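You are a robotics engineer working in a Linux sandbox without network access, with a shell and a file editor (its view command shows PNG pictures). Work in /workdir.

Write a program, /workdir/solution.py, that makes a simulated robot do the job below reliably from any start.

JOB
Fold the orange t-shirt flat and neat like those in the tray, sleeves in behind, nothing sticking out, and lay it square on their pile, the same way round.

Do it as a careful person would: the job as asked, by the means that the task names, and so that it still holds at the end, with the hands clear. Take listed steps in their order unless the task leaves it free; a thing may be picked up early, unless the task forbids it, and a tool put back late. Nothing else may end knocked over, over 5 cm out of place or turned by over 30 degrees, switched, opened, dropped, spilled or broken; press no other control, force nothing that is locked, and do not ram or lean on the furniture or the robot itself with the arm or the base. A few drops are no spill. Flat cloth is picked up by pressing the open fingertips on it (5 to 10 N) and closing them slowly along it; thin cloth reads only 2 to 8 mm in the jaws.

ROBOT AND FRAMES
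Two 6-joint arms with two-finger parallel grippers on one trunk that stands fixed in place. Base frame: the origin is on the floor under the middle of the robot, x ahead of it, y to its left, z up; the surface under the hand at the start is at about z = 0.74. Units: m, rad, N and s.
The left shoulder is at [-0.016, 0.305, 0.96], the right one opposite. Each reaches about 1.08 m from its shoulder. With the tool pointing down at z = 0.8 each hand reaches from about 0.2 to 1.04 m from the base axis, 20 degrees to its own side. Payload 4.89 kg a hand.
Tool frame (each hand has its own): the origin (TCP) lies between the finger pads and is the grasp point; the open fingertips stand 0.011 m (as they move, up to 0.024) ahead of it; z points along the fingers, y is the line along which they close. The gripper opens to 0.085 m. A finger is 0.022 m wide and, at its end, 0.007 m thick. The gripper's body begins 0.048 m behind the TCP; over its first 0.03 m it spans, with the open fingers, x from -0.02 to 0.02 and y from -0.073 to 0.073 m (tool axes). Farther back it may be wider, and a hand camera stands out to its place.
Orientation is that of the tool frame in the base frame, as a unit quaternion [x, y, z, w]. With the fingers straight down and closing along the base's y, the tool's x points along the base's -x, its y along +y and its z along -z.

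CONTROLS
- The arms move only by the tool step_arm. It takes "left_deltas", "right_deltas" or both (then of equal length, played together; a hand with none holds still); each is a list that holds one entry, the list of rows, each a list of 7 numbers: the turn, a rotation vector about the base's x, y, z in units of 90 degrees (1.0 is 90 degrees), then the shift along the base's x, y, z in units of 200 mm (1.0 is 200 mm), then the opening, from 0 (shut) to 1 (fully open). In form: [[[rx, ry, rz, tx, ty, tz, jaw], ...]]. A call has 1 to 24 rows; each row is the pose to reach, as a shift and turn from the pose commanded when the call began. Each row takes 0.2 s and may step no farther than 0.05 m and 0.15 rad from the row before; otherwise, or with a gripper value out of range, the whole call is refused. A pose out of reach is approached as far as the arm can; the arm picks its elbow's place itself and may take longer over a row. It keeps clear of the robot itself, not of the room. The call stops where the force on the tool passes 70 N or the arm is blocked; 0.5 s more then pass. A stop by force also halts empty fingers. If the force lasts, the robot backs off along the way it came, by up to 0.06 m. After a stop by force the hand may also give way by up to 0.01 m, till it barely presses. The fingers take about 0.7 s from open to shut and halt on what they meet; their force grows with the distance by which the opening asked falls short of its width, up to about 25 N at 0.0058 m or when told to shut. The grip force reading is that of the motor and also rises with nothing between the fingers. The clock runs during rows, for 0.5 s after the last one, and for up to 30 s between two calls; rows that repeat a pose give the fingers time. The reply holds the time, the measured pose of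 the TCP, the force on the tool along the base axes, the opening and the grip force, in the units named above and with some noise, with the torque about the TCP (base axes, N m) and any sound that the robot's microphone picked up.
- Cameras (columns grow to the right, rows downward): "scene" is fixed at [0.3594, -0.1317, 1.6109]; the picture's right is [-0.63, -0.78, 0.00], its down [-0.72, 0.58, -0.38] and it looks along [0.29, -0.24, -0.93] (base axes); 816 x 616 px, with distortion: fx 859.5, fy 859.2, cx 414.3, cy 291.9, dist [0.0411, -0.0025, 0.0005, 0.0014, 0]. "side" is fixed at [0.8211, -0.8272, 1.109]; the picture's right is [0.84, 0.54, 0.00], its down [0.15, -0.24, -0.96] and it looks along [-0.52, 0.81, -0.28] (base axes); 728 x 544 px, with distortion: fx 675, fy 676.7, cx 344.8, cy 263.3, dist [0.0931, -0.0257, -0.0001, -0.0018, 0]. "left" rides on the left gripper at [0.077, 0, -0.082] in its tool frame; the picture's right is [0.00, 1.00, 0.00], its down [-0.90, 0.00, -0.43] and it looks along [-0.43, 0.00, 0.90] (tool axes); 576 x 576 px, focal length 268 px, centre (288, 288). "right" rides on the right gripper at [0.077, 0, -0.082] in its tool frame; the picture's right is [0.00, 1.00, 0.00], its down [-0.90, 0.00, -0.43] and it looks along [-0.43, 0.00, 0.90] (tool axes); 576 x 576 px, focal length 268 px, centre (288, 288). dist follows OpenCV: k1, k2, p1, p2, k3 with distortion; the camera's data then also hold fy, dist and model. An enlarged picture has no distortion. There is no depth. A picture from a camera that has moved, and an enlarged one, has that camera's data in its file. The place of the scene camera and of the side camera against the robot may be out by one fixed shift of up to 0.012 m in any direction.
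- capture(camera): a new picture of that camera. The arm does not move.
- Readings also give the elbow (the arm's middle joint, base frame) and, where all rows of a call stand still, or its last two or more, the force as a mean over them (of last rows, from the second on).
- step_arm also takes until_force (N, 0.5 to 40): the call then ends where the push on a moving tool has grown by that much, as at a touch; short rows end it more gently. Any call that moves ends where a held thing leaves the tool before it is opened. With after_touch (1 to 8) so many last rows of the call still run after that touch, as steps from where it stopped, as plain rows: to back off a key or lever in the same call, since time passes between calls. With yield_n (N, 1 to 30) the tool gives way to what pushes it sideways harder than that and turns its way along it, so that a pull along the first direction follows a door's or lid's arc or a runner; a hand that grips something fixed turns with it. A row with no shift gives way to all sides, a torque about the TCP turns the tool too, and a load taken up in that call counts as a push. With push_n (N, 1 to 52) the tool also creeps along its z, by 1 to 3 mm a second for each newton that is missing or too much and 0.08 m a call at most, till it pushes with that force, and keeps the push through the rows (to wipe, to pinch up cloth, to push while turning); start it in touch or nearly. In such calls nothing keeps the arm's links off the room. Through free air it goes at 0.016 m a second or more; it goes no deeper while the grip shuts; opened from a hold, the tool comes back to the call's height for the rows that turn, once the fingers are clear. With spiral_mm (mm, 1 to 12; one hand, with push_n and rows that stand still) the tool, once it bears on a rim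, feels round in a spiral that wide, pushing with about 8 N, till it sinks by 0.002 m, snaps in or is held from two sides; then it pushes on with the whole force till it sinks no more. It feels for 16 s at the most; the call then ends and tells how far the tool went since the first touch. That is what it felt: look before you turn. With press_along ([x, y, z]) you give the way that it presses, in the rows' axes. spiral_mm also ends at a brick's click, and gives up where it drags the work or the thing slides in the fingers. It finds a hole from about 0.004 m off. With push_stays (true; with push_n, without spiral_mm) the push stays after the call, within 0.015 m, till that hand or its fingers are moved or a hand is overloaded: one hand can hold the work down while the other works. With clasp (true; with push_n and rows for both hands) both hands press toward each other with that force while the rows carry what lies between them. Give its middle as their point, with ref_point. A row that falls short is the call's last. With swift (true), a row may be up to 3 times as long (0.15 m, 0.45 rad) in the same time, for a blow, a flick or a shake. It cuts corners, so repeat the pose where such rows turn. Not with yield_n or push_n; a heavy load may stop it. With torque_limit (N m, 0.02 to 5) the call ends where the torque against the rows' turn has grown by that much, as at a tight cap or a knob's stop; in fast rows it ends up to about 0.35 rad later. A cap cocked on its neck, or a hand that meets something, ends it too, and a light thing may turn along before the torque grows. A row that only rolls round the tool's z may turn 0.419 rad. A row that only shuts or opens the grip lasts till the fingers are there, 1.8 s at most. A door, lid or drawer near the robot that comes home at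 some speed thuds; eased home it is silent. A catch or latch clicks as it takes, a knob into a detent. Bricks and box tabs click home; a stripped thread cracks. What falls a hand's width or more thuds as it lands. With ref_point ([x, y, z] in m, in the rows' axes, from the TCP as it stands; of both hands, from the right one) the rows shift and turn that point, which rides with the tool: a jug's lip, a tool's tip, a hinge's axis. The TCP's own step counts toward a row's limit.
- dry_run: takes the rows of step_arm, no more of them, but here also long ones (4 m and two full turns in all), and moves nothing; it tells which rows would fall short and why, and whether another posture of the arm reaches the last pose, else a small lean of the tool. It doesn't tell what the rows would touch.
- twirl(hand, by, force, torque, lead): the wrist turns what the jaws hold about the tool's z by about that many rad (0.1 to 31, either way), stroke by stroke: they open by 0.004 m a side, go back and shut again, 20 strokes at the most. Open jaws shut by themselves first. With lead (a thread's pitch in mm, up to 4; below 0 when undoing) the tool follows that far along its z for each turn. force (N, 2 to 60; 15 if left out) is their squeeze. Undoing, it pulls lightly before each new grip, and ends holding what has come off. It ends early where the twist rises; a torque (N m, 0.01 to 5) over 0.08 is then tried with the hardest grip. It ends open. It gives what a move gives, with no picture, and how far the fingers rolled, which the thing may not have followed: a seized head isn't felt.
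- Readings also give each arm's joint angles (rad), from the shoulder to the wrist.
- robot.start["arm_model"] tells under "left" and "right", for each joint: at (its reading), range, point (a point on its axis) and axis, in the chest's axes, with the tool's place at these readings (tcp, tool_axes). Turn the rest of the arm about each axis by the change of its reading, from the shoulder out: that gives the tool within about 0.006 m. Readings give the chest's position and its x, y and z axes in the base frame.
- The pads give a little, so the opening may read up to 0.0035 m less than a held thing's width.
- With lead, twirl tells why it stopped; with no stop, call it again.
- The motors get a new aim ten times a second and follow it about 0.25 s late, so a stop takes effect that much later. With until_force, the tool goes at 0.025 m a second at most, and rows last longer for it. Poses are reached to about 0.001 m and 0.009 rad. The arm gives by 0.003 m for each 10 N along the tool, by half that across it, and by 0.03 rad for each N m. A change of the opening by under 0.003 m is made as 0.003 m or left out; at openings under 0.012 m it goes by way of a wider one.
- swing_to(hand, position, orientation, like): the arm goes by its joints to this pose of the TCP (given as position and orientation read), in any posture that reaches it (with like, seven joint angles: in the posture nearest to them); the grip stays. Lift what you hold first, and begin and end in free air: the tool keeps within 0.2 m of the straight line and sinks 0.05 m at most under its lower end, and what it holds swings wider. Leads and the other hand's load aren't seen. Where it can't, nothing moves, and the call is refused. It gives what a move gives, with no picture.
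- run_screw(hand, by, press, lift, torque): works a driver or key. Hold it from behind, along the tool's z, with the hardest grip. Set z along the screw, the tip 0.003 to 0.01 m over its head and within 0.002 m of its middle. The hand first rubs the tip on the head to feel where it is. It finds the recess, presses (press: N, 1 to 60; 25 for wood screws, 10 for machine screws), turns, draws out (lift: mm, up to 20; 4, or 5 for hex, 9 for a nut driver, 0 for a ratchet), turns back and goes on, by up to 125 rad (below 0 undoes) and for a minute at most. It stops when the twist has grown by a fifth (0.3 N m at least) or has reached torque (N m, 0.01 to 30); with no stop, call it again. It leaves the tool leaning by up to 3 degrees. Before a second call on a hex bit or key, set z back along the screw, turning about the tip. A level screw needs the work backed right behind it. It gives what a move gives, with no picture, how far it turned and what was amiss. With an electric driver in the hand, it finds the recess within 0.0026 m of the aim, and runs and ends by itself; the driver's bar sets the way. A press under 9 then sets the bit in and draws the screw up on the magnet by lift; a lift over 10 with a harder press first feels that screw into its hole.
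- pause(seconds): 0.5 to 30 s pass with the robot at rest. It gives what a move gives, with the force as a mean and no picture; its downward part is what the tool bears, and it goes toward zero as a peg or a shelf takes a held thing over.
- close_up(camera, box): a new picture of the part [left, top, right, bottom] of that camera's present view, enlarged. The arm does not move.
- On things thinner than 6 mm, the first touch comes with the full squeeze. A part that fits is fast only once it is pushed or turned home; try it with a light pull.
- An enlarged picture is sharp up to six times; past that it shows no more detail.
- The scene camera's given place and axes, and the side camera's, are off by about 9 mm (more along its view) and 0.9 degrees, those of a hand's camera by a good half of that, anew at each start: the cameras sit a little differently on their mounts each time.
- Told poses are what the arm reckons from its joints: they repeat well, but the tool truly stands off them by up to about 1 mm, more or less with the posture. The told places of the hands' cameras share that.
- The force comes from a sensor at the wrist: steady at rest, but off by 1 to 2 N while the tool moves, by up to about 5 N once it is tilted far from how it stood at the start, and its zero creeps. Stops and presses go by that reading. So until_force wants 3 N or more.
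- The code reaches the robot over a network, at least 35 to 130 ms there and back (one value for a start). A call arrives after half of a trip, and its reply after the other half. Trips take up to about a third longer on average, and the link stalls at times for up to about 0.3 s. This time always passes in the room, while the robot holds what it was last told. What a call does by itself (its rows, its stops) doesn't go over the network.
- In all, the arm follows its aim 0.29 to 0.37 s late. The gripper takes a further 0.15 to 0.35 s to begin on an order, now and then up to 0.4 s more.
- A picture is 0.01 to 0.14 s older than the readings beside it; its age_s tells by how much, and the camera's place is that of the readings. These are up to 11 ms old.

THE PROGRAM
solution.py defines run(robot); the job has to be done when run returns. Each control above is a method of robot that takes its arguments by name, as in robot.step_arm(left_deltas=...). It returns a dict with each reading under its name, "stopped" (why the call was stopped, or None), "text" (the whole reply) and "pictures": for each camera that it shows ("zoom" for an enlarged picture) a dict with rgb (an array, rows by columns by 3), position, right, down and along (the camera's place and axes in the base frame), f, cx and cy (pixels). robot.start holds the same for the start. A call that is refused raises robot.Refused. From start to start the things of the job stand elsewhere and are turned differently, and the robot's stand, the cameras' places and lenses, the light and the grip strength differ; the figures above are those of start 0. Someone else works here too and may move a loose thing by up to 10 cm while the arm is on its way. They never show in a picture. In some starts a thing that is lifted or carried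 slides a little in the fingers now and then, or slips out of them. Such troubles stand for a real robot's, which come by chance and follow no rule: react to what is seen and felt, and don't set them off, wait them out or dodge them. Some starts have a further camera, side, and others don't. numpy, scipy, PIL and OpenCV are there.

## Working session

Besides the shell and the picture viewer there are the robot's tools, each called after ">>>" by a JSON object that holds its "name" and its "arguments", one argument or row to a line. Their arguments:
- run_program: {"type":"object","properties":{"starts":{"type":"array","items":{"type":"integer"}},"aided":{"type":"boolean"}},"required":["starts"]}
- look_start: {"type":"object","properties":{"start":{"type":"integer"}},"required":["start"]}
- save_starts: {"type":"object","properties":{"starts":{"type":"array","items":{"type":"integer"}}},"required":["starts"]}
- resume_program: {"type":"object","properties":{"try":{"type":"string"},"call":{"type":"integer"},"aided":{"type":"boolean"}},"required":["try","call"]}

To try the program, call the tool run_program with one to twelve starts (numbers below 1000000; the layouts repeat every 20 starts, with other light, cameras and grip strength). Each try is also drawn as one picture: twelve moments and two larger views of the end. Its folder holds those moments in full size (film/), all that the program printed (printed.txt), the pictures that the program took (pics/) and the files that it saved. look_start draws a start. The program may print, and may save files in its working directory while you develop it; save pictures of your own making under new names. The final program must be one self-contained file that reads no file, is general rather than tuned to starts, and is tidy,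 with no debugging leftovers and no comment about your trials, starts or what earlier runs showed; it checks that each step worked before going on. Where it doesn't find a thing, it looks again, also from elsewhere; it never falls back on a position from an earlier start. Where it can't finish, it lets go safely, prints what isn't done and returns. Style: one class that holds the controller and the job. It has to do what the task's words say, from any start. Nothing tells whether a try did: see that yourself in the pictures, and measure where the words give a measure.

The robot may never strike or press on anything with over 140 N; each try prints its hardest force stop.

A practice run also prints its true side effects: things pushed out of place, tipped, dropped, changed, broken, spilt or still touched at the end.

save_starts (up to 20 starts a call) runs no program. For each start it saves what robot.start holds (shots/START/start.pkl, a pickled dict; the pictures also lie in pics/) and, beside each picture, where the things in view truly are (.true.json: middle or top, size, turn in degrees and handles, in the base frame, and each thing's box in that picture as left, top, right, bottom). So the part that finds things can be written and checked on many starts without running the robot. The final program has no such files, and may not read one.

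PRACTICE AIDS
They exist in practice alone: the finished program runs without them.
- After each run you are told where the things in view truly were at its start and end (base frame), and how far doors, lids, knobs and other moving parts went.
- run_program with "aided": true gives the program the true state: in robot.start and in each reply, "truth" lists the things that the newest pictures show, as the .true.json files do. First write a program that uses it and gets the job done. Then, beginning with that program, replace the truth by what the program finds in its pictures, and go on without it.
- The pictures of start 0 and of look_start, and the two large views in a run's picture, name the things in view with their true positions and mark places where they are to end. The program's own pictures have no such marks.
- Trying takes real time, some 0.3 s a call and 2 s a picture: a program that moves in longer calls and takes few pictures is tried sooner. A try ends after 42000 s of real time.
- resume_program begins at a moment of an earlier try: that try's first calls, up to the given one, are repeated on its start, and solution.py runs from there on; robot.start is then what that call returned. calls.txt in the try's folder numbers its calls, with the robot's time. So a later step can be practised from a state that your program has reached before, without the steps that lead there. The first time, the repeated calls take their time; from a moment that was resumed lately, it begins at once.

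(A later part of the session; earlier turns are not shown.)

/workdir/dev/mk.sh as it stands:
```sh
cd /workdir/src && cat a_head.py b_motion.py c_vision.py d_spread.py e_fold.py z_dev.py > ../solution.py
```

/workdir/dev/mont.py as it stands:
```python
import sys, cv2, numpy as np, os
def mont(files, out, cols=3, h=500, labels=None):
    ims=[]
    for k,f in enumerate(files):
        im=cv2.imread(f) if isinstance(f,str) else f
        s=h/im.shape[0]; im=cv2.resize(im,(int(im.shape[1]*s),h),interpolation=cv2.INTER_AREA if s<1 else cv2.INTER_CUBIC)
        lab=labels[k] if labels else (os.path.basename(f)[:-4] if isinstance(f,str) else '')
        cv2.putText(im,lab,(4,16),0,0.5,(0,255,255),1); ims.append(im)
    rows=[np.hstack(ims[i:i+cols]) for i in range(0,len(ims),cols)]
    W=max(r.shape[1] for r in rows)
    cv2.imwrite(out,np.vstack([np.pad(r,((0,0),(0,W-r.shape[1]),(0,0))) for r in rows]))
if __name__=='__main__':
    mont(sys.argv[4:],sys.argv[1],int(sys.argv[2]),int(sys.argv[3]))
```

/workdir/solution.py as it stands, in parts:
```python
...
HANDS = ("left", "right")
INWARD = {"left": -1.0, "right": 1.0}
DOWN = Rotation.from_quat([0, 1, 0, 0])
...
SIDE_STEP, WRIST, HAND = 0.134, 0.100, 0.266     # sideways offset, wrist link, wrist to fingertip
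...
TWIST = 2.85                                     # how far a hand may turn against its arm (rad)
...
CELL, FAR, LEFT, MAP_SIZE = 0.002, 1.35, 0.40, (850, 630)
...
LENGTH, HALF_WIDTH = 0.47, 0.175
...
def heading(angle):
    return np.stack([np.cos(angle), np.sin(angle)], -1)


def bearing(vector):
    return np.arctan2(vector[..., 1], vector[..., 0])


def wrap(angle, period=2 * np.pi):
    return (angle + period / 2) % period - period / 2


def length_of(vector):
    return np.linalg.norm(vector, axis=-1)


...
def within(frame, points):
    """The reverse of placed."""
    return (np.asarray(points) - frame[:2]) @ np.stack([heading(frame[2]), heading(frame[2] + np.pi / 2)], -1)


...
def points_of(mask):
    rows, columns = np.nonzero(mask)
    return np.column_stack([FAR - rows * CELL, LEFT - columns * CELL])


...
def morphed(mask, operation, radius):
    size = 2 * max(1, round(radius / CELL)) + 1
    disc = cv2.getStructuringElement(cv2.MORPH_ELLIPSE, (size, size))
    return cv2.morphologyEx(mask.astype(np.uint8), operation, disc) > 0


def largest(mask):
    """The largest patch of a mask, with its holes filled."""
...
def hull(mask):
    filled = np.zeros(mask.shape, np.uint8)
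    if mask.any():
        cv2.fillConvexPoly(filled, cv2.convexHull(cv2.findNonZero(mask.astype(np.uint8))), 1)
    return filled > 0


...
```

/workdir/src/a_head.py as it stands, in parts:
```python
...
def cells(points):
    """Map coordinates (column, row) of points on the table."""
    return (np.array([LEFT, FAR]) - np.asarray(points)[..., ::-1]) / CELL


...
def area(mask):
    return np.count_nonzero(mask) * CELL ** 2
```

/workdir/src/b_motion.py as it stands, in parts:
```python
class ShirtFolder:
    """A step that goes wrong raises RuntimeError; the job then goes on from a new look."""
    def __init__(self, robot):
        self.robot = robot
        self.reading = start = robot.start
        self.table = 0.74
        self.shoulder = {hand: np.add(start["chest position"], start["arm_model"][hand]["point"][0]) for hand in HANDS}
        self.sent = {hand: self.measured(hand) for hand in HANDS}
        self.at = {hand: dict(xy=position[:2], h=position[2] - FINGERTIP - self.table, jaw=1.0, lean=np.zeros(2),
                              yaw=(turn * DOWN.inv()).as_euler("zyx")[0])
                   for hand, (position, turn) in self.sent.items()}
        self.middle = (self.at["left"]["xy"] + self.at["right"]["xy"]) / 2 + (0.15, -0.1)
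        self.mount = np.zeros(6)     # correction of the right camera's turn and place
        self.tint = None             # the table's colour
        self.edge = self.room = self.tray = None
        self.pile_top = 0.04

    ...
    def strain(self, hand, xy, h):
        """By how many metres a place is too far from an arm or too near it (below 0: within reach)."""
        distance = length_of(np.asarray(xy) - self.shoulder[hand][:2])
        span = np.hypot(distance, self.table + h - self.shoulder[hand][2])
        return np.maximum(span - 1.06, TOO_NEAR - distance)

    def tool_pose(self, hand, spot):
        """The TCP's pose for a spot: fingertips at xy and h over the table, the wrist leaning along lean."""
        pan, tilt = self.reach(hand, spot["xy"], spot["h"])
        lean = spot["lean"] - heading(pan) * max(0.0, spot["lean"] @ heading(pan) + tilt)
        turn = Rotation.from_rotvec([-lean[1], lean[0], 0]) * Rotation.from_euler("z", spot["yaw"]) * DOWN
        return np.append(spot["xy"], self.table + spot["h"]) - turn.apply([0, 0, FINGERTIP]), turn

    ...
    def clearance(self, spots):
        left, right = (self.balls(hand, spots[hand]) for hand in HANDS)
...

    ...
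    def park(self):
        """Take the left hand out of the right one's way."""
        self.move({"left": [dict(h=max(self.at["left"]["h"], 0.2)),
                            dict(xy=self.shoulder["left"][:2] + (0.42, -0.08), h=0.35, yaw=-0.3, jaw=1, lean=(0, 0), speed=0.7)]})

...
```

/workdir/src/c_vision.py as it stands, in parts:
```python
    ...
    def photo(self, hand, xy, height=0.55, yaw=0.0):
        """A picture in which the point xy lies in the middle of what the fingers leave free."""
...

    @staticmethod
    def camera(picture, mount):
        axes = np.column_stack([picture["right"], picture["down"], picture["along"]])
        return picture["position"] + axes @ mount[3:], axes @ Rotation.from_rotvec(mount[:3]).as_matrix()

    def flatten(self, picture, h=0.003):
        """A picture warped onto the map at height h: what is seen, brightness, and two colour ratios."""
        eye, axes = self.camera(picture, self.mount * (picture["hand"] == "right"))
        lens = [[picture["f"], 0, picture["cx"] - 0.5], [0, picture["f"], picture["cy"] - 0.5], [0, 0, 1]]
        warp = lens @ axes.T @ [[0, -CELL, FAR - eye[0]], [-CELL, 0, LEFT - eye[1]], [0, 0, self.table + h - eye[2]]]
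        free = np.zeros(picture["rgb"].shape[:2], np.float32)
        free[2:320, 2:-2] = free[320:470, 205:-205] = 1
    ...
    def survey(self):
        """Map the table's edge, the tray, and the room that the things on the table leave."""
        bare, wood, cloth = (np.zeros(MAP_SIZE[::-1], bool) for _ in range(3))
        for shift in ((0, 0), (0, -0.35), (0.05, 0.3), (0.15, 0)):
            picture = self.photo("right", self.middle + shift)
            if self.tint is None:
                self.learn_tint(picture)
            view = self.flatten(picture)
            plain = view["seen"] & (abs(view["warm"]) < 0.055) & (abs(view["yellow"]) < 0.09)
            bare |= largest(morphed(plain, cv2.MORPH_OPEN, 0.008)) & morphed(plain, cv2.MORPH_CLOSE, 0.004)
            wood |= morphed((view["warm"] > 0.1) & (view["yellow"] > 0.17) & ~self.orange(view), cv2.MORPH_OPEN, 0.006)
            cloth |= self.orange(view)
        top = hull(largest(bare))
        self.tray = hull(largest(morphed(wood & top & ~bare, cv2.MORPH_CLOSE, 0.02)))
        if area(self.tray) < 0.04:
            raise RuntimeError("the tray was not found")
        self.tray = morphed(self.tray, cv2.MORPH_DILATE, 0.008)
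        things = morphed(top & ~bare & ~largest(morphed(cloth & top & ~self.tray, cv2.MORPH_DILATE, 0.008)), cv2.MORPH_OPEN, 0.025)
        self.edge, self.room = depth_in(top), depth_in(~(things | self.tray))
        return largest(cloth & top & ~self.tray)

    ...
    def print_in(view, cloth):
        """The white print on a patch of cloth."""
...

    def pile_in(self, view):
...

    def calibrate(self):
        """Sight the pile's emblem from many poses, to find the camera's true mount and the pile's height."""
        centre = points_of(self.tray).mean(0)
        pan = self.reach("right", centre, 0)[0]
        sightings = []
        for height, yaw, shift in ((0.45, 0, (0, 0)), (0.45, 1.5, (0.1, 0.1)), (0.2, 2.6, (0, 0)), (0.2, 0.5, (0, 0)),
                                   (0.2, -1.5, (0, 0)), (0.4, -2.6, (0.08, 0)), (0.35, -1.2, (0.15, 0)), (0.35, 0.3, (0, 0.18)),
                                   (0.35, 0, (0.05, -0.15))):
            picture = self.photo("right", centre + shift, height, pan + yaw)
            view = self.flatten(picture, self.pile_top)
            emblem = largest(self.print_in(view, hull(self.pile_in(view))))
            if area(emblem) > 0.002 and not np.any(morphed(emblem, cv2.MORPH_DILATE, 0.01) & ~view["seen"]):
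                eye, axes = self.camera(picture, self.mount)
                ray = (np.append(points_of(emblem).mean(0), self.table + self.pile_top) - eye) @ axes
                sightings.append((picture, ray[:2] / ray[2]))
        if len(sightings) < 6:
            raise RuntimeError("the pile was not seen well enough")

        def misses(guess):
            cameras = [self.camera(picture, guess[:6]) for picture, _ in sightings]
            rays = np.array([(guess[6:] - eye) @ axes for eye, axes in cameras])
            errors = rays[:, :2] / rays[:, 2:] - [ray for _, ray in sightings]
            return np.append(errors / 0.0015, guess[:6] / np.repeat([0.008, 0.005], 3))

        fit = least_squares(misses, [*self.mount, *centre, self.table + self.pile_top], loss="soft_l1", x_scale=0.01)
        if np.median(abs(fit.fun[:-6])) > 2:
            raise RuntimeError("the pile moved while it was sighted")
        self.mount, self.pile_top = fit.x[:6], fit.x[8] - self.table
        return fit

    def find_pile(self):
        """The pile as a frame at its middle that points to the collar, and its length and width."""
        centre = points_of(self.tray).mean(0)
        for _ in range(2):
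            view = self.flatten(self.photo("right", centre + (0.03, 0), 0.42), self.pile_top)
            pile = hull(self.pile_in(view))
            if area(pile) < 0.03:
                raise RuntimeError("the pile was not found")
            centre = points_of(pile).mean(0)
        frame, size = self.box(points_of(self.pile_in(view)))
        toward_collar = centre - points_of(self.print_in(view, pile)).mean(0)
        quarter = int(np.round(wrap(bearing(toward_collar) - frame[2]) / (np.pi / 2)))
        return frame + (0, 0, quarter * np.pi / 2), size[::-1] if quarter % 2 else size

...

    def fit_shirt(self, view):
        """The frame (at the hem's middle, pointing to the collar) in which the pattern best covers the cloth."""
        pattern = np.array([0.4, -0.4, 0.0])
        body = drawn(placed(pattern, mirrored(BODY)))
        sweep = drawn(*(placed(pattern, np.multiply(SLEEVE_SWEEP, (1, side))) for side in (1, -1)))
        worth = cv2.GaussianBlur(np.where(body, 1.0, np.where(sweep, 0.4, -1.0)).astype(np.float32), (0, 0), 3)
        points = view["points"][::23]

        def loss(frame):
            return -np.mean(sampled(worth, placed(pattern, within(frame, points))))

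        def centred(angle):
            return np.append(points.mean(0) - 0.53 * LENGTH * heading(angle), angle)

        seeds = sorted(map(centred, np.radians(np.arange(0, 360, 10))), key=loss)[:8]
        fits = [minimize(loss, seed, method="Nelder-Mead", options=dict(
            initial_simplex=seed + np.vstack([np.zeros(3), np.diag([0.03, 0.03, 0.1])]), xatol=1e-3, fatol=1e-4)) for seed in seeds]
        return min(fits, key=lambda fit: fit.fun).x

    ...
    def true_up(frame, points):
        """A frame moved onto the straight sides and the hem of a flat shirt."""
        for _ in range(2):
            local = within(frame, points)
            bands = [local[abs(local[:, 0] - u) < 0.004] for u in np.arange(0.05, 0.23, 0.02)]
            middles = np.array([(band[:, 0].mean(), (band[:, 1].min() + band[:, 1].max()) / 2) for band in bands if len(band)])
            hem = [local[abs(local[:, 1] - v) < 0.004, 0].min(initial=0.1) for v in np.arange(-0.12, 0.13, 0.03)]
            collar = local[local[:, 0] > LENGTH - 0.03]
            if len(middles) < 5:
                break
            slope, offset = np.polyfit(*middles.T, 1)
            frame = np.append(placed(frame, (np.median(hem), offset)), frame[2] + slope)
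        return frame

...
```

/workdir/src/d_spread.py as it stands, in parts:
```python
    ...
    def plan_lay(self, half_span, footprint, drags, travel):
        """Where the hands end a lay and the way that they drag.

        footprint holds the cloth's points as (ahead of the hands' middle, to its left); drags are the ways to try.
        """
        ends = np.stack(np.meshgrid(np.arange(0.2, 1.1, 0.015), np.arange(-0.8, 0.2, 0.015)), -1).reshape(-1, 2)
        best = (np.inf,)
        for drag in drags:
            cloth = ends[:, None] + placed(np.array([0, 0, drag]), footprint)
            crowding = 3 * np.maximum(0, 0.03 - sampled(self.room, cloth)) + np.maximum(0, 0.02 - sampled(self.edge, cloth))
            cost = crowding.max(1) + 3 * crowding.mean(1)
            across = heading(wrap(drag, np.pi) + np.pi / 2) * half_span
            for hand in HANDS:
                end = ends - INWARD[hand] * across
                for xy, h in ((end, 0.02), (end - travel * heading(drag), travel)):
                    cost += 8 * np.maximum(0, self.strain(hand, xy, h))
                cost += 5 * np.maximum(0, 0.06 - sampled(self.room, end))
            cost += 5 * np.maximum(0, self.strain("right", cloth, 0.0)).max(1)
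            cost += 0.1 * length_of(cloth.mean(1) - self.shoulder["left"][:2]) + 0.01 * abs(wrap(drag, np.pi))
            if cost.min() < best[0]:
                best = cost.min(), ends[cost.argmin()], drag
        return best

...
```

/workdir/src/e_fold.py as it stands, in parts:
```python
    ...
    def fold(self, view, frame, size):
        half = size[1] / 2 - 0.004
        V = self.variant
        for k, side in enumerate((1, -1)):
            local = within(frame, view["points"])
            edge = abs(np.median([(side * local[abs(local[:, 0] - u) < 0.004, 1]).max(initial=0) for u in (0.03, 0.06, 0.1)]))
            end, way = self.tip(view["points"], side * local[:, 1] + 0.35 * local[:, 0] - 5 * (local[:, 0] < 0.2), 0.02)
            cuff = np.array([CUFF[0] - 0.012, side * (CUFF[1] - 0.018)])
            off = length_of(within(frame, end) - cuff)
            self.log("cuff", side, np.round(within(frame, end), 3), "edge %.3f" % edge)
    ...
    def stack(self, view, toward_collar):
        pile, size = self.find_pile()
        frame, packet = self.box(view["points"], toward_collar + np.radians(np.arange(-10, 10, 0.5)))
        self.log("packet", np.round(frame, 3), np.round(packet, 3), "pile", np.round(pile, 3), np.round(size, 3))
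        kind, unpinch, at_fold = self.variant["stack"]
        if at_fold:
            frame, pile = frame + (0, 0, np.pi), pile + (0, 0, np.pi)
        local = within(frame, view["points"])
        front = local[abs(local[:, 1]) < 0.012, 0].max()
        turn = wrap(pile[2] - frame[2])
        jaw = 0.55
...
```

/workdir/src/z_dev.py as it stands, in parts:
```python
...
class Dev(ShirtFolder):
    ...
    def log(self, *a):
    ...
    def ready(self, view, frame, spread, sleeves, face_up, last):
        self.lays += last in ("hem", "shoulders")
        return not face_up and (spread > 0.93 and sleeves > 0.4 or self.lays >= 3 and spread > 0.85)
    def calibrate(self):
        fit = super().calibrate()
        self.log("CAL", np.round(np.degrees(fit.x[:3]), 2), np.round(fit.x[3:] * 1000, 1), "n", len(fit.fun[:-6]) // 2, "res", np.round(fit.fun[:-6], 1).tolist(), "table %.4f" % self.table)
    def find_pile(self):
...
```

```bash
cd /workdir/src && python3 - <<'E'
import re
def sub(f,a,b):
    s=open(f).read(); assert s.count(a)==1,(f,a,s.count(a)); open(f,'w').write(s.replace(a,b))
sub('b_motion.py','''        lean = spot["lean"] - heading(pan) * max(0.0, spot["lean"] @ heading(pan) + tilt)
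        turn = Rotation.from_rotvec([-lean[1], lean[0], 0]) * Rotation.from_euler("z", spot["yaw"]) * DOWN
''','''        outward = spot["lean"] @ heading(pan)
        least = min(0.0, (0.31 - length_of(spot["xy"] - self.shoulder[hand][:2])) / HAND)
        lean = spot["lean"] + heading(pan) * (min(max(outward, least), -tilt - 0.2 * length_of(spot["lean"])) - outward)
        yaw = np.clip(spot["yaw"], pan - TWIST, pan + TWIST)
        turn = Rotation.from_rotvec([-lean[1], lean[0], 0]) * Rotation.from_euler("z", yaw) * DOWN
''')
sub('b_motion.py','self.edge = self.room = self.tray = None','self.top = self.edge = self.room = self.tray = None')
sub('c_vision.py','''            bare |= largest(morphed(plain, cv2.MORPH_OPEN, 0.008)) & morphed(plain, cv2.MORPH_CLOSE, 0.004)
''','''            bare |= morphed(morphed(plain, cv2.MORPH_CLOSE, 0.002), cv2.MORPH_OPEN, 0.008)
''')
sub('c_vision.py','''        top = hull(largest(bare))
''','''        if self.top is None:
            self.top = hull(largest(morphed(bare, cv2.MORPH_OPEN, 0.02)))
        top = self.top
''')
s=open('c_vision.py').read()
a=s.index('    @staticmethod\n    def box('); b=s.index('    def fit_shirt')
s=s[:a]+'''    @staticmethod
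    def box(mask, toward):
        """The box whose sides best follow a patch's outline: a frame at its middle, about along toward, and its two sizes."""
        outline = points_of(mask & ~morphed(mask, cv2.MORPH_ERODE, CELL))
        centre, size, angle = cv2.minAreaRect(outline.astype(np.float32))
        quarters = int(np.round(wrap(toward - np.radians(angle)) / (np.pi / 2)))
        guess = [*centre, toward + wrap(np.radians(angle) - toward, np.pi / 2), *(size[::-1] if quarters % 2 else size)]
        fit = least_squares(lambda box: np.max(abs(within(box, outline)) - box[3:] / 2, axis=1), guess, loss="soft_l1", f_scale=0.002)
        return fit.x[:3], fit.x[3:] + CELL

'''+s[b:]
a=s.index('        frame, size = self.box(points_of'); b=s.index('    @staticmethod\n    def box(')
s=s[:a]+'''        return self.box(self.pile_in(view), bearing(centre - points_of(self.print_in(view, pile)).mean(0)))

'''+s[b:]
s=s.replace("            collar = local[local[:, 0] > LENGTH - 0.03]\n","")
open('c_vision.py','w').write(s)
sub('e_fold.py','self.box(view["points"], toward_collar + np.radians(np.arange(-10, 10, 0.5)))','self.box(view["cloth"], toward_collar)')
sub('d_spread.py','''                    cost += 8 * np.maximum(0, self.strain(hand, xy, h))
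''','''                    cost += 20 * np.maximum(0, self.strain(hand, xy, h))
''')
sub('d_spread.py','''            if cost.min() < best[0]:
                best = cost.min(), ends[cost.argmin()], drag
''','''            for i in np.argsort(cost)[:60:6]:
                if cost[i] < best[0]:
                    gap = min(self.clearance({hand: dict(xy=middle - INWARD[hand] * across, h=h, lean=np.zeros(2), yaw=wrap(drag, np.pi))
                                              for hand in HANDS})
                              for middle, h in ((ends[i], 0.02), (ends[i] - travel * heading(drag), travel - 0.03)))
                    best = min(best, (cost[i] + 20 * max(0.0, 0.03 - gap), ends[i], drag), key=lambda plan: plan[0])
''')
E
sh ../dev/mk.sh; cd ..; cat > /tmp/t.py <<'E'
import sys,pickle,glob,cv2,numpy as np,os,importlib.util
sys.path.insert(0,'/workdir/dev')
from mont import mont
spec = importlib.util.spec_from_file_location('s', '/workdir/solution.py'); S = importlib.util.module_from_spec(spec); spec.loader.exec_module(S)
ims=[]
for s in range(12):
    rs=[pickle.load(open(f,'rb')) for f in sorted(glob.glob(f'/workdir/runs/006_start{s}/*calright.pkl'))]
    class R: start=pickle.load(open(f'/workdir/runs/006_start{s}/001_start.pkl','rb'))
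    F=S.ShirtFolder(R); seq=[]
    F.photo=lambda *a,**k: dict(rs[seq.pop(0)]['pictures']['right'],hand='right')
    seq[:]=[5,0,1,2]
    try:
        c=F.survey()
        seq[:]=[0,1,2,3,4,5,6,7,0]
        try: f=F.calibrate(); print(s,np.round(np.degrees(f.x[:3]),2),np.round(f.x[3:]*1000,1),len(f.fun[:-6])//2,np.round(np.abs(f.fun[:-6]).max(),1),end=' ')
        except RuntimeError as e: print(s,e,end=' ')
        seq[:]=[4,4]; fr,sz=F.find_pile(); t=[t for t in rs[4]['truth'] if 'folded' in t['name']]
        print(np.round(fr[:2],3),round(np.degrees(fr[2]),1),np.round(sz,3),[(x['centre'][:2],x['yaw']+90) for x in t])
    except RuntimeError as e: print(s,e); continue
    im=np.zeros((*c.shape,3),np.uint8); im[F.top]=(90,140,90); im[F.room<0]=(200,100,50); im[F.tray]=(80,180,220); im[c]=(0,100,255); ims.append(im)
mont(ims,'/workdir/view/a.png',4,300)
E
python3 /tmp/t.py
```

```text
0 the pile was not seen well enough [ 0.519 -0.861] 103.4 [0.205 0.228] [([0.522, -0.856], 13.0), ([0.524, -0.858], 10.0)]
1 [-0.25  0.01 -0.1 ] [  -2.1   -1.4    3.8  407.7 -683.4  780.3] 6 0.8 [ 0.451 -0.684] 11.0 [0.185 0.199] [([0.432, -0.684], 15.0), ([0.434, -0.686], 13.0)]
2 the pile was not seen well enough [ 0.473 -0.764] 12.1 [0.225 0.202] [([0.481, -0.764], 15.0), ([0.483, -0.766], 12.0)]
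3 the pile was not seen well enough [ 0.504 -0.916] 91.4 [0.199 0.2  ] [([0.518, -0.921], 1.0), ([0.516, -0.929], -1.0)]
4 [-0.11 -0.25  0.23] [   5.4    1.1  -13.6  544.1 -692.8  781.8] 8 2.9 [ 0.563 -0.7  ] 4.6 [0.224 0.198] [([0.568, -0.695], 6.0), ([0.57, -0.7], 3.0)]
5 the pile was not seen well enough [ 0.453 -0.852] 2.3 [0.225 0.203] [([0.455, -0.855], 4.0), ([0.456, -0.861], 2.0)]
6 the pile was not seen well enough [ 0.426 -0.835] 13.5 [0.226 0.2  ] [([0.424, -0.835], 14.0), ([0.427, -0.837], 12.0)]
7 the pile was not seen well enough [ 0.644 -0.757] -13.0 [0.228 0.196] [([0.654, -0.756], -11.0), ([0.65, -0.77], -14.0)]
8 the pile was not seen well enough [ 0.504 -0.722] -5.4 [0.222 0.2  ] [([0.507, -0.724], -3.0), ([0.505, -0.736], -6.0)]
9 the pile was not seen well enough [ 0.526 -0.785] 5.7 [0.226 0.203] [([0.529, -0.78], 7.0), ([0.531, -0.784], 4.0)]
10 the pile was not seen well enough [ 0.648 -0.797] 3.2 [0.224 0.191] [([0.66, -0.798], 5.0), ([0.662, -0.802], 3.0)]
11 the pile was not seen well enough [ 0.556 -0.782] 8.1 [0.225 0.201] [([0.559, -0.775], 10.0), ([0.562, -0.776], 7.0)]
```

View /workdir/view/a.png

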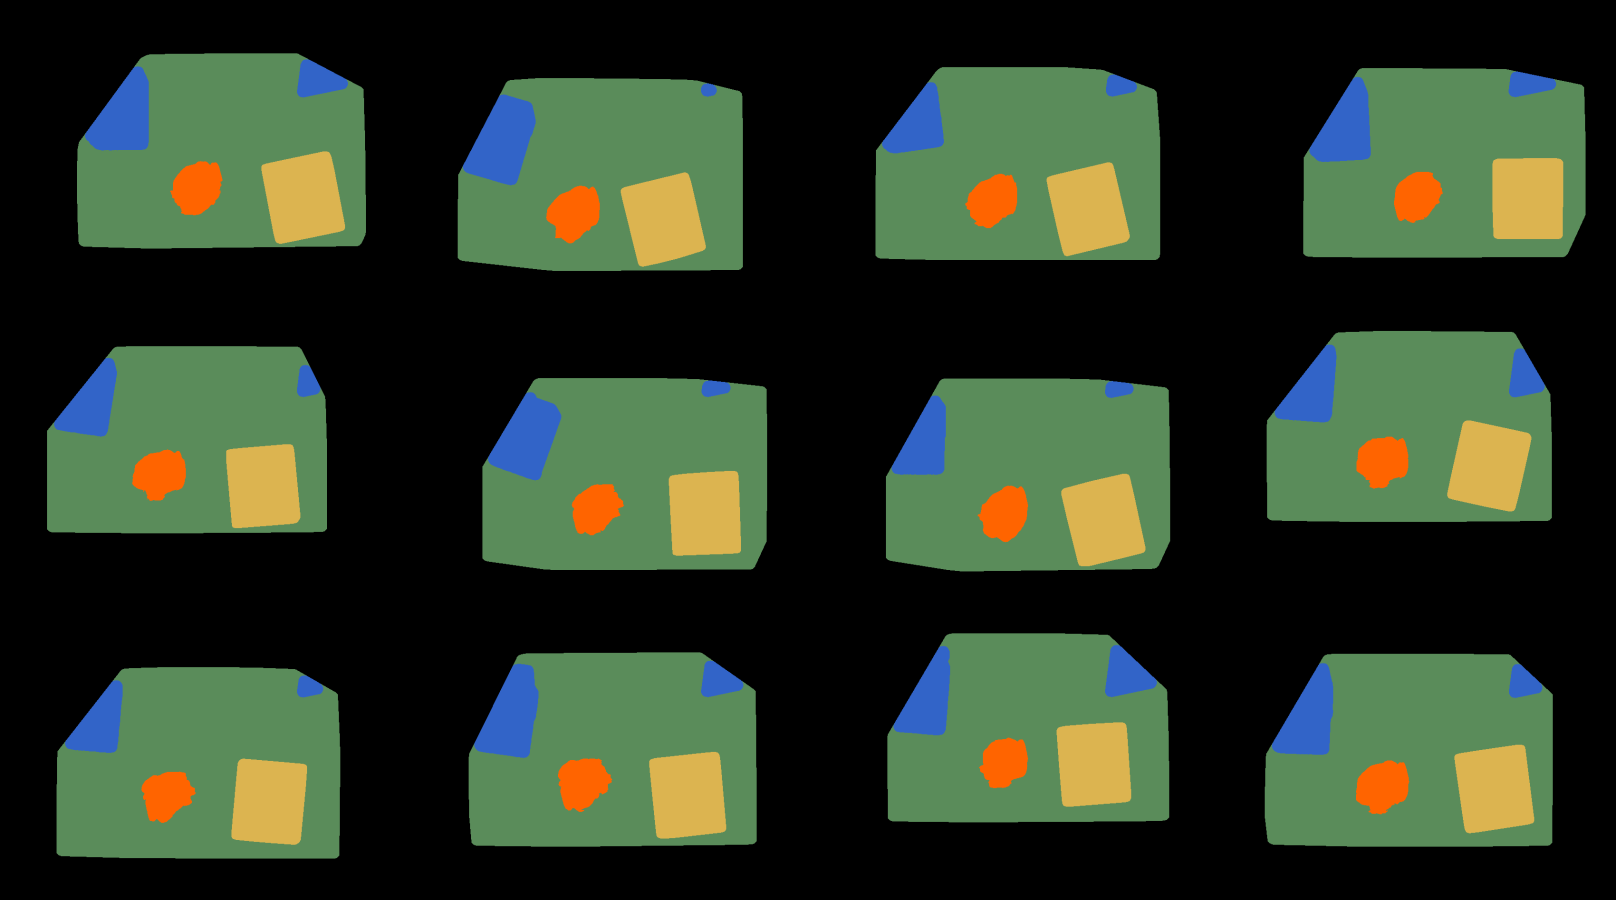

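```bash
cd /workdir/src && python3 - <<'E'
def sub(f,a,b):
    s=open(f).read(); assert s.count(a)==1,(f,a,s.count(a)); open(f,'w').write(s.replace(a,b))
sub('c_vision.py','''        return self.box(self.pile_in(view), bearing(centre - points_of(self.print_in(view, pile)).mean(0)))
''','''        white = self.print_in(view, morphed(self.pile_in(view), cv2.MORPH_CLOSE, 0.02))
        emblem = largest(white)
        lettering = white & ~emblem
        if area(lettering) < 0.0003:
            raise RuntimeError("the print on the pile was not seen")
        return self.box(self.pile_in(view), bearing(points_of(emblem).mean(0) - np.median(points_of(lettering), axis=0)))
''')
sub('c_vision.py','self.print_in(view, hull(self.pile_in(view)))','self.print_in(view, morphed(self.pile_in(view), cv2.MORPH_CLOSE, 0.02))')
sub('z_dev.py','''        fit = super().calibrate()
''','''        try: fit = super().calibrate()
        except RuntimeError as e: self.log("CALFAIL", e); return
''')
E
sh ../dev/mk.sh; cd ..; cat > /tmp/t2.py <<'E'
exec(open('/tmp/t.py').read().split("for s in range(12)")[0])
for s in range(12):
    rs=[pickle.load(open(f,'rb')) for f in sorted(glob.glob(f'/workdir/runs/006_start{s}/*calright.pkl'))]
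    class R: start=pickle.load(open(f'/workdir/runs/006_start{s}/001_start.pkl','rb'))
    F=S.ShirtFolder(R); seq=[5,0,1,2]
    F.photo=lambda *a,**k: dict(rs[seq.pop(0)]['pictures']['right'],hand='right')
    F.survey(); c=S.cells(S.points_of(F.tray).mean(0)).astype(int)
    for k in (0,2,4):
        seq[:]=[k]; p=F.photo(); v=F.flatten(p,0.04); pile=F.pile_in(v); w=F.print_in(v,S.morphed(pile,cv2.MORPH_CLOSE,.02))
        im=np.repeat((np.exp(v['light']).clip(0,255)*.7).astype(np.uint8)[...,None],3,-1); im[pile,2]=230; im[w,0]=255; im[S.largest(w),1]=255
        ims.append(im[c[1]-90:c[1]+90,c[0]-90:c[0]+90])
mont(ims,'/workdir/view/a.png',9,200)
E
python3 /tmp/t2.py; python3 /tmp/t.py | cut -c1-150 | sed 's/the pile was not seen well enough//'; python3 /tmp/t2.py
```

```text
0  [ 0.519 -0.861] 13.4 [0.228 0.205] [([0.522, -0.856], 13.0), ([0.524, -0.858], 10.0)]
1  [ 0.45  -0.681] -79.1 [0.202 0.188] [([0.432, -0.684], 15.0), ([0.434, -0.686], 13.0)]
2  [ 0.473 -0.764] 12.1 [0.225 0.202] [([0.481, -0.764], 15.0), ([0.483, -0.766], 12.0)]
3  [ 0.504 -0.916] 1.4 [0.2   0.199] [([0.518, -0.921], 1.0), ([0.516, -0.929], -1.0)]
4 [-0.22 -0.09  0.24] [ 4.500e+00  7.000e-01 -1.380e+01  5.442e+02 -6.926e+02  7.833e+02] 6 3.0 [ 0.563 -0.699] 4.8 [0.224 0.197] [([0.568, -0.695], 6
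5  [ 0.453 -0.852] 2.3 [0.225 0.203] [([0.455, -0.855], 4.0), ([0.456, -0.861], 2.0)]
6  [ 0.426 -0.835] 13.5 [0.226 0.2  ] [([0.424, -0.835], 14.0), ([0.427, -0.837], 12.0)]
7  [ 0.644 -0.757] -13.0 [0.228 0.196] [([0.654, -0.756], -11.0), ([0.65, -0.77], -14.0)]
8  [ 0.504 -0.722] -5.4 [0.222 0.2  ] [([0.507, -0.724], -3.0), ([0.505, -0.736], -6.0)]
9  [ 0.526 -0.785] 5.7 [0.226 0.203] [([0.529, -0.78], 7.0), ([0.531, -0.784], 4.0)]
10  [ 0.648 -0.797] 3.2 [0.224 0.191] [([0.66, -0.798], 5.0), ([0.662, -0.802], 3.0)]
11  [ 0.556 -0.782] 8.1 [0.225 0.201] [([0.559, -0.775], 10.0), ([0.562, -0.776], 7.0)]
```

View /workdir/view/a.png

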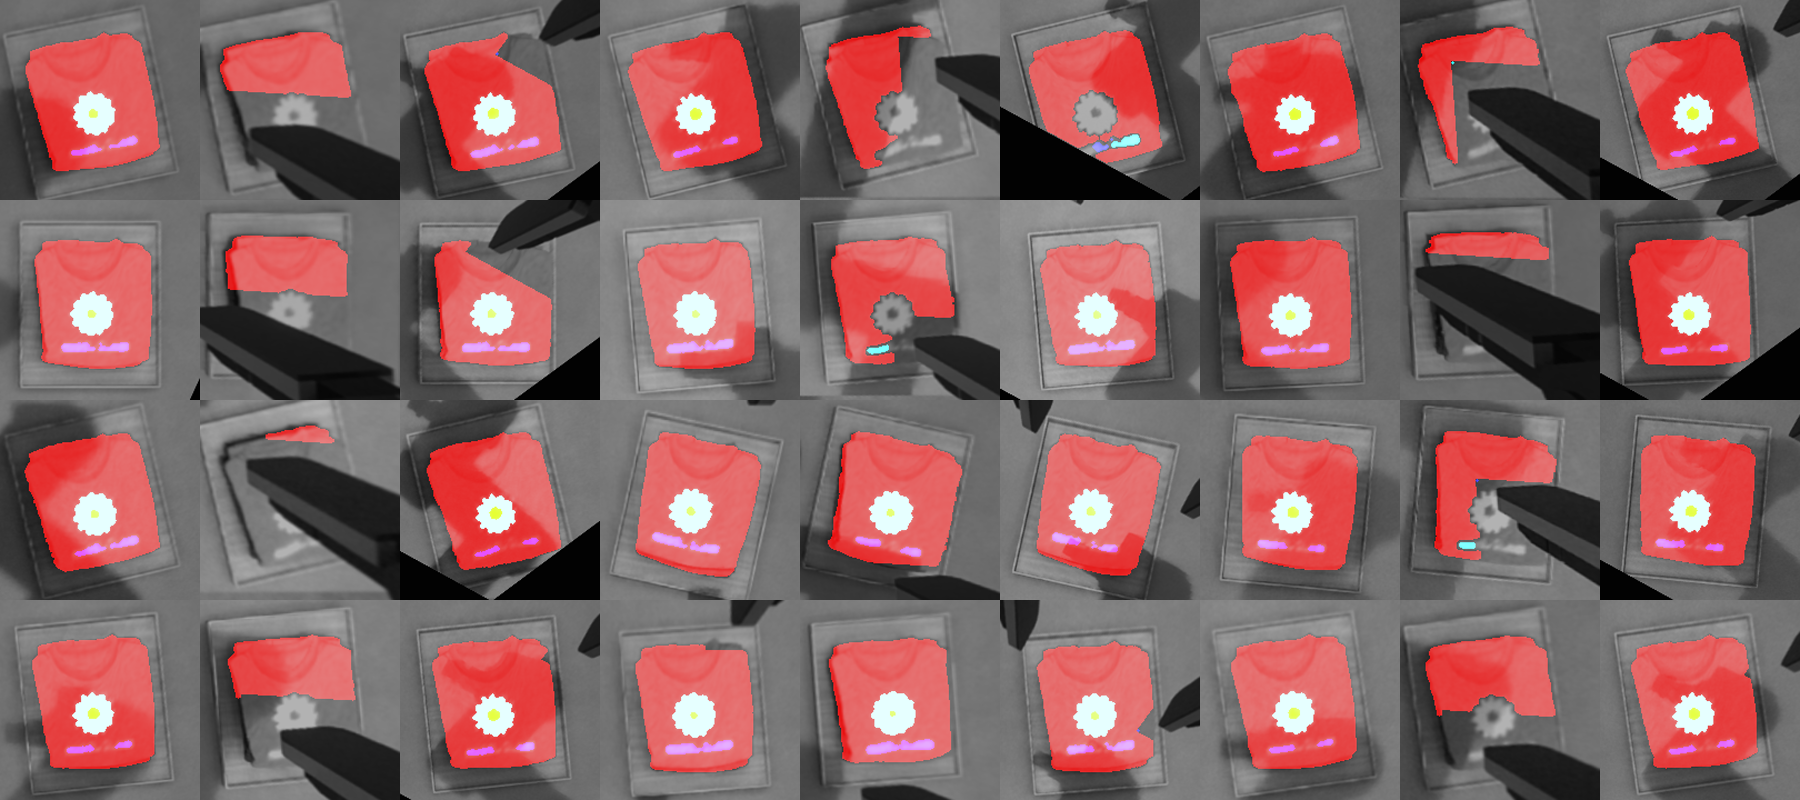

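```bash
cd /workdir/src && sed -i 's|half = size\[1\] / 2 - 0.004|half = size[1] / 2 + 0.002|' e_fold.py && python3 - <<'E'
s=open('z_dev.py').read()
s=s.replace('''        self.lays += last in''','''        if time.time() - self.t0 > 4300 and (face_up or spread < 0.85): raise SystemError("out of time")
        if time.time() - self.t0 > 4300: return True
        self.lays += last in''')
open('z_dev.py','w').write(s)
E
sh ../dev/mk.sh; cd ..; (python3 dev/sim.py 12 1 2 15 4 5 > /tmp/o1 & python3 dev/sim.py 6 31 8 9 34 11 10 > /tmp/o2; wait); cat /tmp/o1 /tmp/o2
```

```text
12 t 240 cpu 3 stack side_0(0.24) {} []
1 t 236 cpu 3 stack hem_20(0.21) {} []
2 t 268 cpu 4 stack edis^170(0.26) sh_10(0.20) {} []
15 t 238 cpu 3 stack edis_0(0.10) {} []
4 t 263 cpu 4 stack side_-180(0.09) sh_10(0.10) {('gap', 'carry_over'): 0.017} []
5 t 238 cpu 3 stack side_-180(0.36) {} []
6 t 264 cpu 4 stack hem^0(0.14) sh_0(0.19) {} []
31 t 261 cpu 4 stack side^-180(0.09) sh_-180(0.10) {} []
8 t 267 cpu 4 stack side_-150(0.16) sh_-160(0.07) {} []
9 t 263 cpu 4 stack hem^0(0.16) sh_10(0.22) {} []
34 t 236 cpu 3 stack hem_-180(0.15) {} []
11 t 259 cpu 4 stack hem^-180(0.09) sh_-180(0.10) {} []
10 t 263 cpu 3 stack edis^-150(0.20) hem_40(0.16) {('far', 'left', 'by_corner'): 0.018} []
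```

```bash
cd /workdir/src && sed -i 's|(0.42, -0.08), h=0.35|(0.42, 0.0), h=0.4|' b_motion.py && sh ../dev/mk.sh && cd .. && python3 dev/sim.py 4
```

```text
4 t 263 cpu 4 stack side_-180(0.09) sh_10(0.10) {('gap', 'carry_over'): 0.017} []
```

>>> {"name": "run_program", "arguments": {
  "starts": [12,1,2,15,4,5,6,31,8,9,34,11],
  "aided": true
}}

```text
start 12: the program ran to its end; ended at 426 s after 275 calls; force stops 1, the hardest at 70 N; side effects: none; picture: runs/009_start12/film.png
truly, at the start (base frame, m): orange t-shirt middle [0.561, -0.33, 0.775], its own corners (two of the hem, then the upper outer ends) [[0.642, -0.335, 0.742], [0.566, -0.353, 0.741], [0.544, -0.232, 0.741], [0.622, -0.403, 0.743]], the middle of its top edge [0.47, -0.277, 0.741], 17% lying open; folded club shirt middle [0.532, -0.772, 0.776], turned -103.0 degrees; folded club shirt middle [0.528, -0.783, 0.755], turned -106.0 degrees; shirt tray middle [0.529, -0.778, 0.747], turned -104.0 degrees
truly, at the end (base frame, m): orange t-shirt middle [0.638, -0.317, 0.75], its own corners (two of the hem, then the upper outer ends) [[0.495, -0.516, 0.784], [0.481, -0.231, 0.772], [0.743, -0.276, 0.754], [0.79, -0.414, 0.741]], the middle of its top edge [0.778, -0.166, 0.751], 52% lying open
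CRASH RuntimeError('the right hand holds no cloth')

start 1: the program ran to its end; ended at 250 s after 169 calls; force stops 0; side effects: none; picture: runs/009_start1/film.png
truly, at the start (base frame, m): orange t-shirt middle [0.461, -0.33, 0.775], its own corners (two of the hem, then the upper outer ends) [[0.542, -0.335, 0.742], [0.466, -0.353, 0.741], [0.444, -0.232, 0.741], [0.522, -0.403, 0.743]], the middle of its top edge [0.37, -0.277, 0.741], 17% lying open; folded club shirt middle [0.432, -0.684, 0.776], turned -75.0 degrees; folded club shirt middle [0.434, -0.686, 0.755], turned -77.0 degrees; wash tub middle [0.741, -0.009, 0.782], turned -106.0 degrees; shirt tray middle [0.432, -0.691, 0.747], turned -76.0 degrees
truly, at the end (base frame, m): orange t-shirt middle [0.812, -0.393, 0.743], its own corners (two of the hem, then the upper outer ends) [[0.808, -0.698, 0.744], [1.032, -0.509, 0.671], [0.965, -0.154, 0.743], [0.552, -0.402, 0.747]], the middle of its top edge [0.688, -0.215, 0.742], 93% lying open; folded club shirt middle [0.432, -0.684, 0.776], turned -75.0 degrees; wash tub middle [0.754, 0.012, 0.782], turned -99.0 degrees; folded club shirt middle [0.434, -0.686, 0.755], turned -77.0 degrees; shirt tray middle [0.432, -0.691, 0.747], turned -76.0 degrees

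start 2: the program ran to its end; ended at 304 s after 198 calls; force stops 0; side effects: none; picture: runs/009_start2/film.png
truly, at the start (base frame, m): orange t-shirt middle [0.511, -0.38, 0.775], its own corners (two of the hem, then the upper outer ends) [[0.592, -0.385, 0.742], [0.516, -0.403, 0.741], [0.494, -0.282, 0.741], [0.572, -0.453, 0.743]], the middle of its top edge [0.42, -0.327, 0.741], 17% lying open; folded club shirt middle [0.481, -0.764, 0.776], turned -75.0 degrees; folded club shirt middle [0.483, -0.766, 0.755], turned -78.0 degrees; shirt tray middle [0.482, -0.771, 0.747], turned -77.0 degrees; wash tub middle [0.865, -0.038, 0.782], turned -82.0 degrees
truly, at the end (base frame, m): orange t-shirt middle [0.571, -0.175, 0.749], its own corners (two of the hem, then the upper outer ends) [[0.719, 0.058, 0.751], [0.814, -0.246, 0.748], [0.473, -0.191, 0.758], [0.45, -0.13, 0.741]], the middle of its top edge [0.431, -0.341, 0.742], 59% lying open; wash tub middle [0.947, 0.005, 0.782], turned -82.0 degrees
CRASH RuntimeError('the right hand holds no cloth')

start 15: the program ran to its end; ended at 350 s after 228 calls; force stops 1, the hardest at 70 N; side effects: none; picture: runs/009_start15/film.png
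truly, at the start (base frame, m): orange t-shirt middle [0.579, -0.36, 0.775], its own corners (two of the hem, then the upper outer ends) [[0.498, -0.355, 0.742], [0.574, -0.337, 0.741], [0.596, -0.458, 0.741], [0.518, -0.287, 0.743]], the middle of its top edge [0.67, -0.413, 0.741], 17% lying open; folded club shirt middle [0.534, -0.818, 0.776], turned -92.0 degrees; folded club shirt middle [0.531, -0.829, 0.755], turned -95.0 degrees; shirt tray middle [0.533, -0.825, 0.747], turned -94.0 degrees
truly, at the end (base frame, m): orange t-shirt middle [0.484, -0.251, 0.761], its own corners (two of the hem, then the upper outer ends) [[0.415, -0.3, 0.772], [0.445, -0.011, 0.745], [0.5, -0.278, 0.759], [0.423, -0.282, 0.75]], the middle of its top edge [0.496, -0.373, 0.754], 28% lying open
CRASH RuntimeError('the right hand holds no cloth')

start 4: the program ran to its end; ended at 563 s after 350 calls; force stops 1, the hardest at 77 N; side effects: club tee on the floor; picture: runs/009_start4/film.png
truly, at the start (base frame, m): orange t-shirt middle [0.611, -0.28, 0.775], its own corners (two of the hem, then the upper outer ends) [[0.692, -0.285, 0.742], [0.616, -0.303, 0.741], [0.594, -0.182, 0.741], [0.672, -0.353, 0.743]], the middle of its top edge [0.52, -0.227, 0.741], 17% lying open; folded club shirt middle [0.568, -0.695, 0.776], turned -84.0 degrees; folded club shirt middle [0.57, -0.7, 0.755], turned -87.0 degrees; shirt tray middle [0.568, -0.702, 0.747], turned -85.0 degrees
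truly, at the end (base frame, m): orange t-shirt middle [0.319, -0.074, 0.013], its own corners (two of the hem, then the upper outer ends) [[0.462, 0.028, 0.008], [0.418, -0.045, 0.044], [0.198, -0.217, 0.001], [0.262, 0.053, 0.001]], the middle of its top edge [0.204, -0.116, 0.002], 38% lying open
solution.py:697: RuntimeWarning: Mean of empty slice.
  view = self.look(points_of(self.survey()).mean(0))
  ret = um.true_divide(
CRASH ValueError('Found zero norm quaternions in `quat`.')

start 5: the program ran to its end; ended at 396 s after 259 calls; force stops 1, the hardest at 131 N; side effects: none; picture: runs/009_start5/film.png
truly, at the start (base frame, m): orange t-shirt middle [0.479, -0.41, 0.775], its own corners (two of the hem, then the upper outer ends) [[0.398, -0.406, 0.742], [0.474, -0.387, 0.741], [0.495, -0.508, 0.741], [0.418, -0.337, 0.743]], the middle of its top edge [0.57, -0.463, 0.741], 17% lying open; wash tub middle [0.767, -0.114, 0.782], turned -110.0 degrees; folded club shirt middle [0.455, -0.855, 0.776], turned -86.0 degrees; folded club shirt middle [0.456, -0.861, 0.755], turned -88.0 degrees
truly, at the end (base frame, m): orange t-shirt middle [0.783, -0.5, 0.748], its own corners (two of the hem, then the upper outer ends) [[0.662, -0.753, 0.748], [0.543, -0.447, 0.743], [0.895, -0.477, 0.787], [0.901, -0.561, 0.741]], the middle of its top edge [0.924, -0.343, 0.742], 63% lying open; folded club shirt middle [0.455, -0.855, 0.776], turned -86.0 degrees; folded club shirt middle [0.456, -0.861, 0.755], turned -88.0 degrees; shirt tray middle [0.454, -0.862, 0.747], turned -87.0 degrees
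CRASH RuntimeError('the right hand holds no cloth')

start 6: the program ran to its end; ended at 265 s after 189 calls; force stops 0; side effects: none; picture: runs/009_start6/film.png
truly, at the start (base frame, m): orange t-shirt middle [0.461, -0.43, 0.775], its own corners (two of the hem, then the upper outer ends) [[0.542, -0.435, 0.742], [0.466, -0.453, 0.741], [0.444, -0.332, 0.741], [0.522, -0.503, 0.743]], the middle of its top edge [0.37, -0.377, 0.741], 17% lying open; folded club shirt middle [0.424, -0.835, 0.776], turned -76.0 degrees; wash tub middle [0.767, -0.067, 0.782], turned -91.0 degrees; folded club shirt middle [0.427, -0.837, 0.755], turned -78.0 degrees; shirt tray middle [0.425, -0.842, 0.747], turned -77.0 degrees
truly, at the end (base frame, m): orange t-shirt middle [0.734, -0.393, 0.749], its own corners (two of the hem, then the upper outer ends) [[0.673, -0.529, 0.742], [0.534, -0.431, 0.754], [0.614, -0.245, 0.741], [0.916, -0.507, 0.741]], the middle of its top edge [0.875, -0.272, 0.743], 65% lying open

start 31: the program ran to its end; ended at 624 s after 400 calls; force stops 1, the hardest at 144 N; side effects: none; picture: runs/009_start31/film.png
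truly, at the start (base frame, m): orange t-shirt middle [0.561, -0.33, 0.775], its own corners (two of the hem, then the upper outer ends) [[0.642, -0.335, 0.742], [0.566, -0.353, 0.741], [0.544, -0.232, 0.741], [0.622, -0.403, 0.743]], the middle of its top edge [0.47, -0.277, 0.741], 17% lying open; folded club shirt middle [0.559, -0.775, 0.776], turned -80.0 degrees; folded club shirt middle [0.562, -0.776, 0.755], turned -83.0 degrees; shirt tray middle [0.559, -0.782, 0.747], turned -82.0 degrees
truly, at the end (base frame, m): orange t-shirt middle [0.594, -0.278, 0.751], its own corners (two of the hem, then the upper outer ends) [[0.47, -0.476, 0.747], [0.49, -0.205, 0.776], [0.701, -0.206, 0.754], [0.773, -0.359, 0.748]], the middle of its top edge [0.758, -0.253, 0.75], 44% lying open; recorder project board middle [0.58, -0.23, 0.496], turned -90.0 degrees; bridge deck middle [0.525, -0.29, 0.369], turned -90.0 degrees
CRASH RuntimeError('the right hand holds no cloth')

start 8: the program ran to its end; ended at 277 s after 178 calls; force stops 0; side effects: none; picture: runs/009_start8/film.png
truly, at the start (base frame, m): orange t-shirt middle [0.529, -0.31, 0.775], its own corners (two of the hem, then the upper outer ends) [[0.448, -0.305, 0.742], [0.524, -0.287, 0.741], [0.546, -0.408, 0.741], [0.468, -0.237, 0.743]], the middle of its top edge [0.62, -0.363, 0.741], 17% lying open; folded club shirt middle [0.507, -0.724, 0.776], turned -93.0 degrees; folded club shirt middle [0.505, -0.736, 0.755], turned -96.0 degrees; shirt tray middle [0.506, -0.731, 0.747], turned -95.0 degrees
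truly, at the end (base frame, m): orange t-shirt middle [0.631, -0.284, 0.75], its own corners (two of the hem, then the upper outer ends) [[0.462, -0.494, 0.743], [0.389, -0.162, 0.747], [0.714, -0.275, 0.751], [0.792, -0.35, 0.741]], the middle of its top edge [0.791, -0.188, 0.746], 54% lying open
CRASH RuntimeError('the right hand holds no cloth')

start 9: the program ran to its end; ended at 308 s after 206 calls; force stops 1, the hardest at 90 N; side effects: none; picture: runs/009_start9/film.png
truly, at the start (base frame, m): orange t-shirt middle [0.579, -0.36, 0.775], its own corners (two of the hem, then the upper outer ends) [[0.498, -0.356, 0.742], [0.574, -0.337, 0.741], [0.595, -0.458, 0.741], [0.518, -0.287, 0.743]], the middle of its top edge [0.67, -0.413, 0.741], 17% lying open; folded club shirt middle [0.529, -0.78, 0.776], turned -83.0 degrees; folded club shirt middle [0.531, -0.784, 0.755], turned -86.0 degrees
truly, at the end (base frame, m): orange t-shirt middle [0.606, -0.359, 0.745], its own corners (two of the hem, then the upper outer ends) [[0.381, -0.556, 0.747], [0.336, -0.229, 0.753], [0.643, -0.204, 0.757], [0.762, -0.57, 0.751]], the middle of its top edge [0.82, -0.331, 0.742], 88% lying open; folded club shirt middle [0.529, -0.78, 0.776], turned -83.0 degrees; folded club shirt middle [0.531, -0.784, 0.755], turned -86.0 degrees; shirt tray middle [0.528, -0.787, 0.747], turned -85.0 degrees

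start 34: the program ran to its end; ended at 526 s after 329 calls; force stops 0; side effects: none; picture: runs/009_start34/film.png
truly, at the start (base frame, m): orange t-shirt middle [0.561, -0.28, 0.775], its own corners (two of the hem, then the upper outer ends) [[0.642, -0.285, 0.742], [0.566, -0.303, 0.741], [0.544, -0.182, 0.741], [0.622, -0.353, 0.743]], the middle of its top edge [0.47, -0.227, 0.741], 17% lying open; folded club shirt middle [0.521, -0.673, 0.776], turned -82.0 degrees; folded club shirt middle [0.524, -0.676, 0.755], turned -85.0 degrees; shirt tray middle [0.521, -0.68, 0.747], turned -84.0 degrees; wash tub middle [0.864, 0.048, 0.782], turned -82.0 degrees
truly, at the end (base frame, m): orange t-shirt middle [0.883, -0.429, 0.749], its own corners (two of the hem, then the upper outer ends) [[0.726, -0.664, 0.753], [0.624, -0.34, 0.754], [0.99, -0.411, 0.773], [1.096, -0.517, 0.741]], the middle of its top edge [1.024, -0.285, 0.742], 65% lying open; folded club shirt middle [0.521, -0.673, 0.776], turned -82.0 degrees; folded club shirt middle [0.524, -0.676, 0.755], turned -85.0 degrees; shirt tray middle [0.521, -0.68, 0.747], turned -84.0 degrees
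CRASH RuntimeError('the right hand holds no cloth')

start 11: the program ran to its end; ended at 317 s after 214 calls; force stops 0; side effects: none; picture: runs/009_start11/film.png
truly, at the start (base frame, m): orange t-shirt middle [0.561, -0.33, 0.775], its own corners (two of the hem, then the upper outer ends) [[0.642, -0.335, 0.742], [0.566, -0.353, 0.741], [0.544, -0.232, 0.741], [0.622, -0.403, 0.743]], the middle of its top edge [0.47, -0.277, 0.741], 17% lying open; folded club shirt middle [0.559, -0.775, 0.776], turned -80.0 degrees; folded club shirt middle [0.562, -0.776, 0.755], turned -83.0 degrees; shirt tray middle [0.559, -0.782, 0.747], turned -82.0 degrees; wash tub middle [0.846, 0.012, 0.782], turned -92.0 degrees
truly, at the end (base frame, m): orange t-shirt middle [0.686, -0.249, 0.75], its own corners (two of the hem, then the upper outer ends) [[0.829, -0.19, 0.747], [0.726, -0.45, 0.748], [0.578, -0.211, 0.766], [0.629, -0.16, 0.741]], the middle of its top edge [0.489, -0.273, 0.742], 51% lying open
CRASH RuntimeError('the right hand holds no cloth')
```

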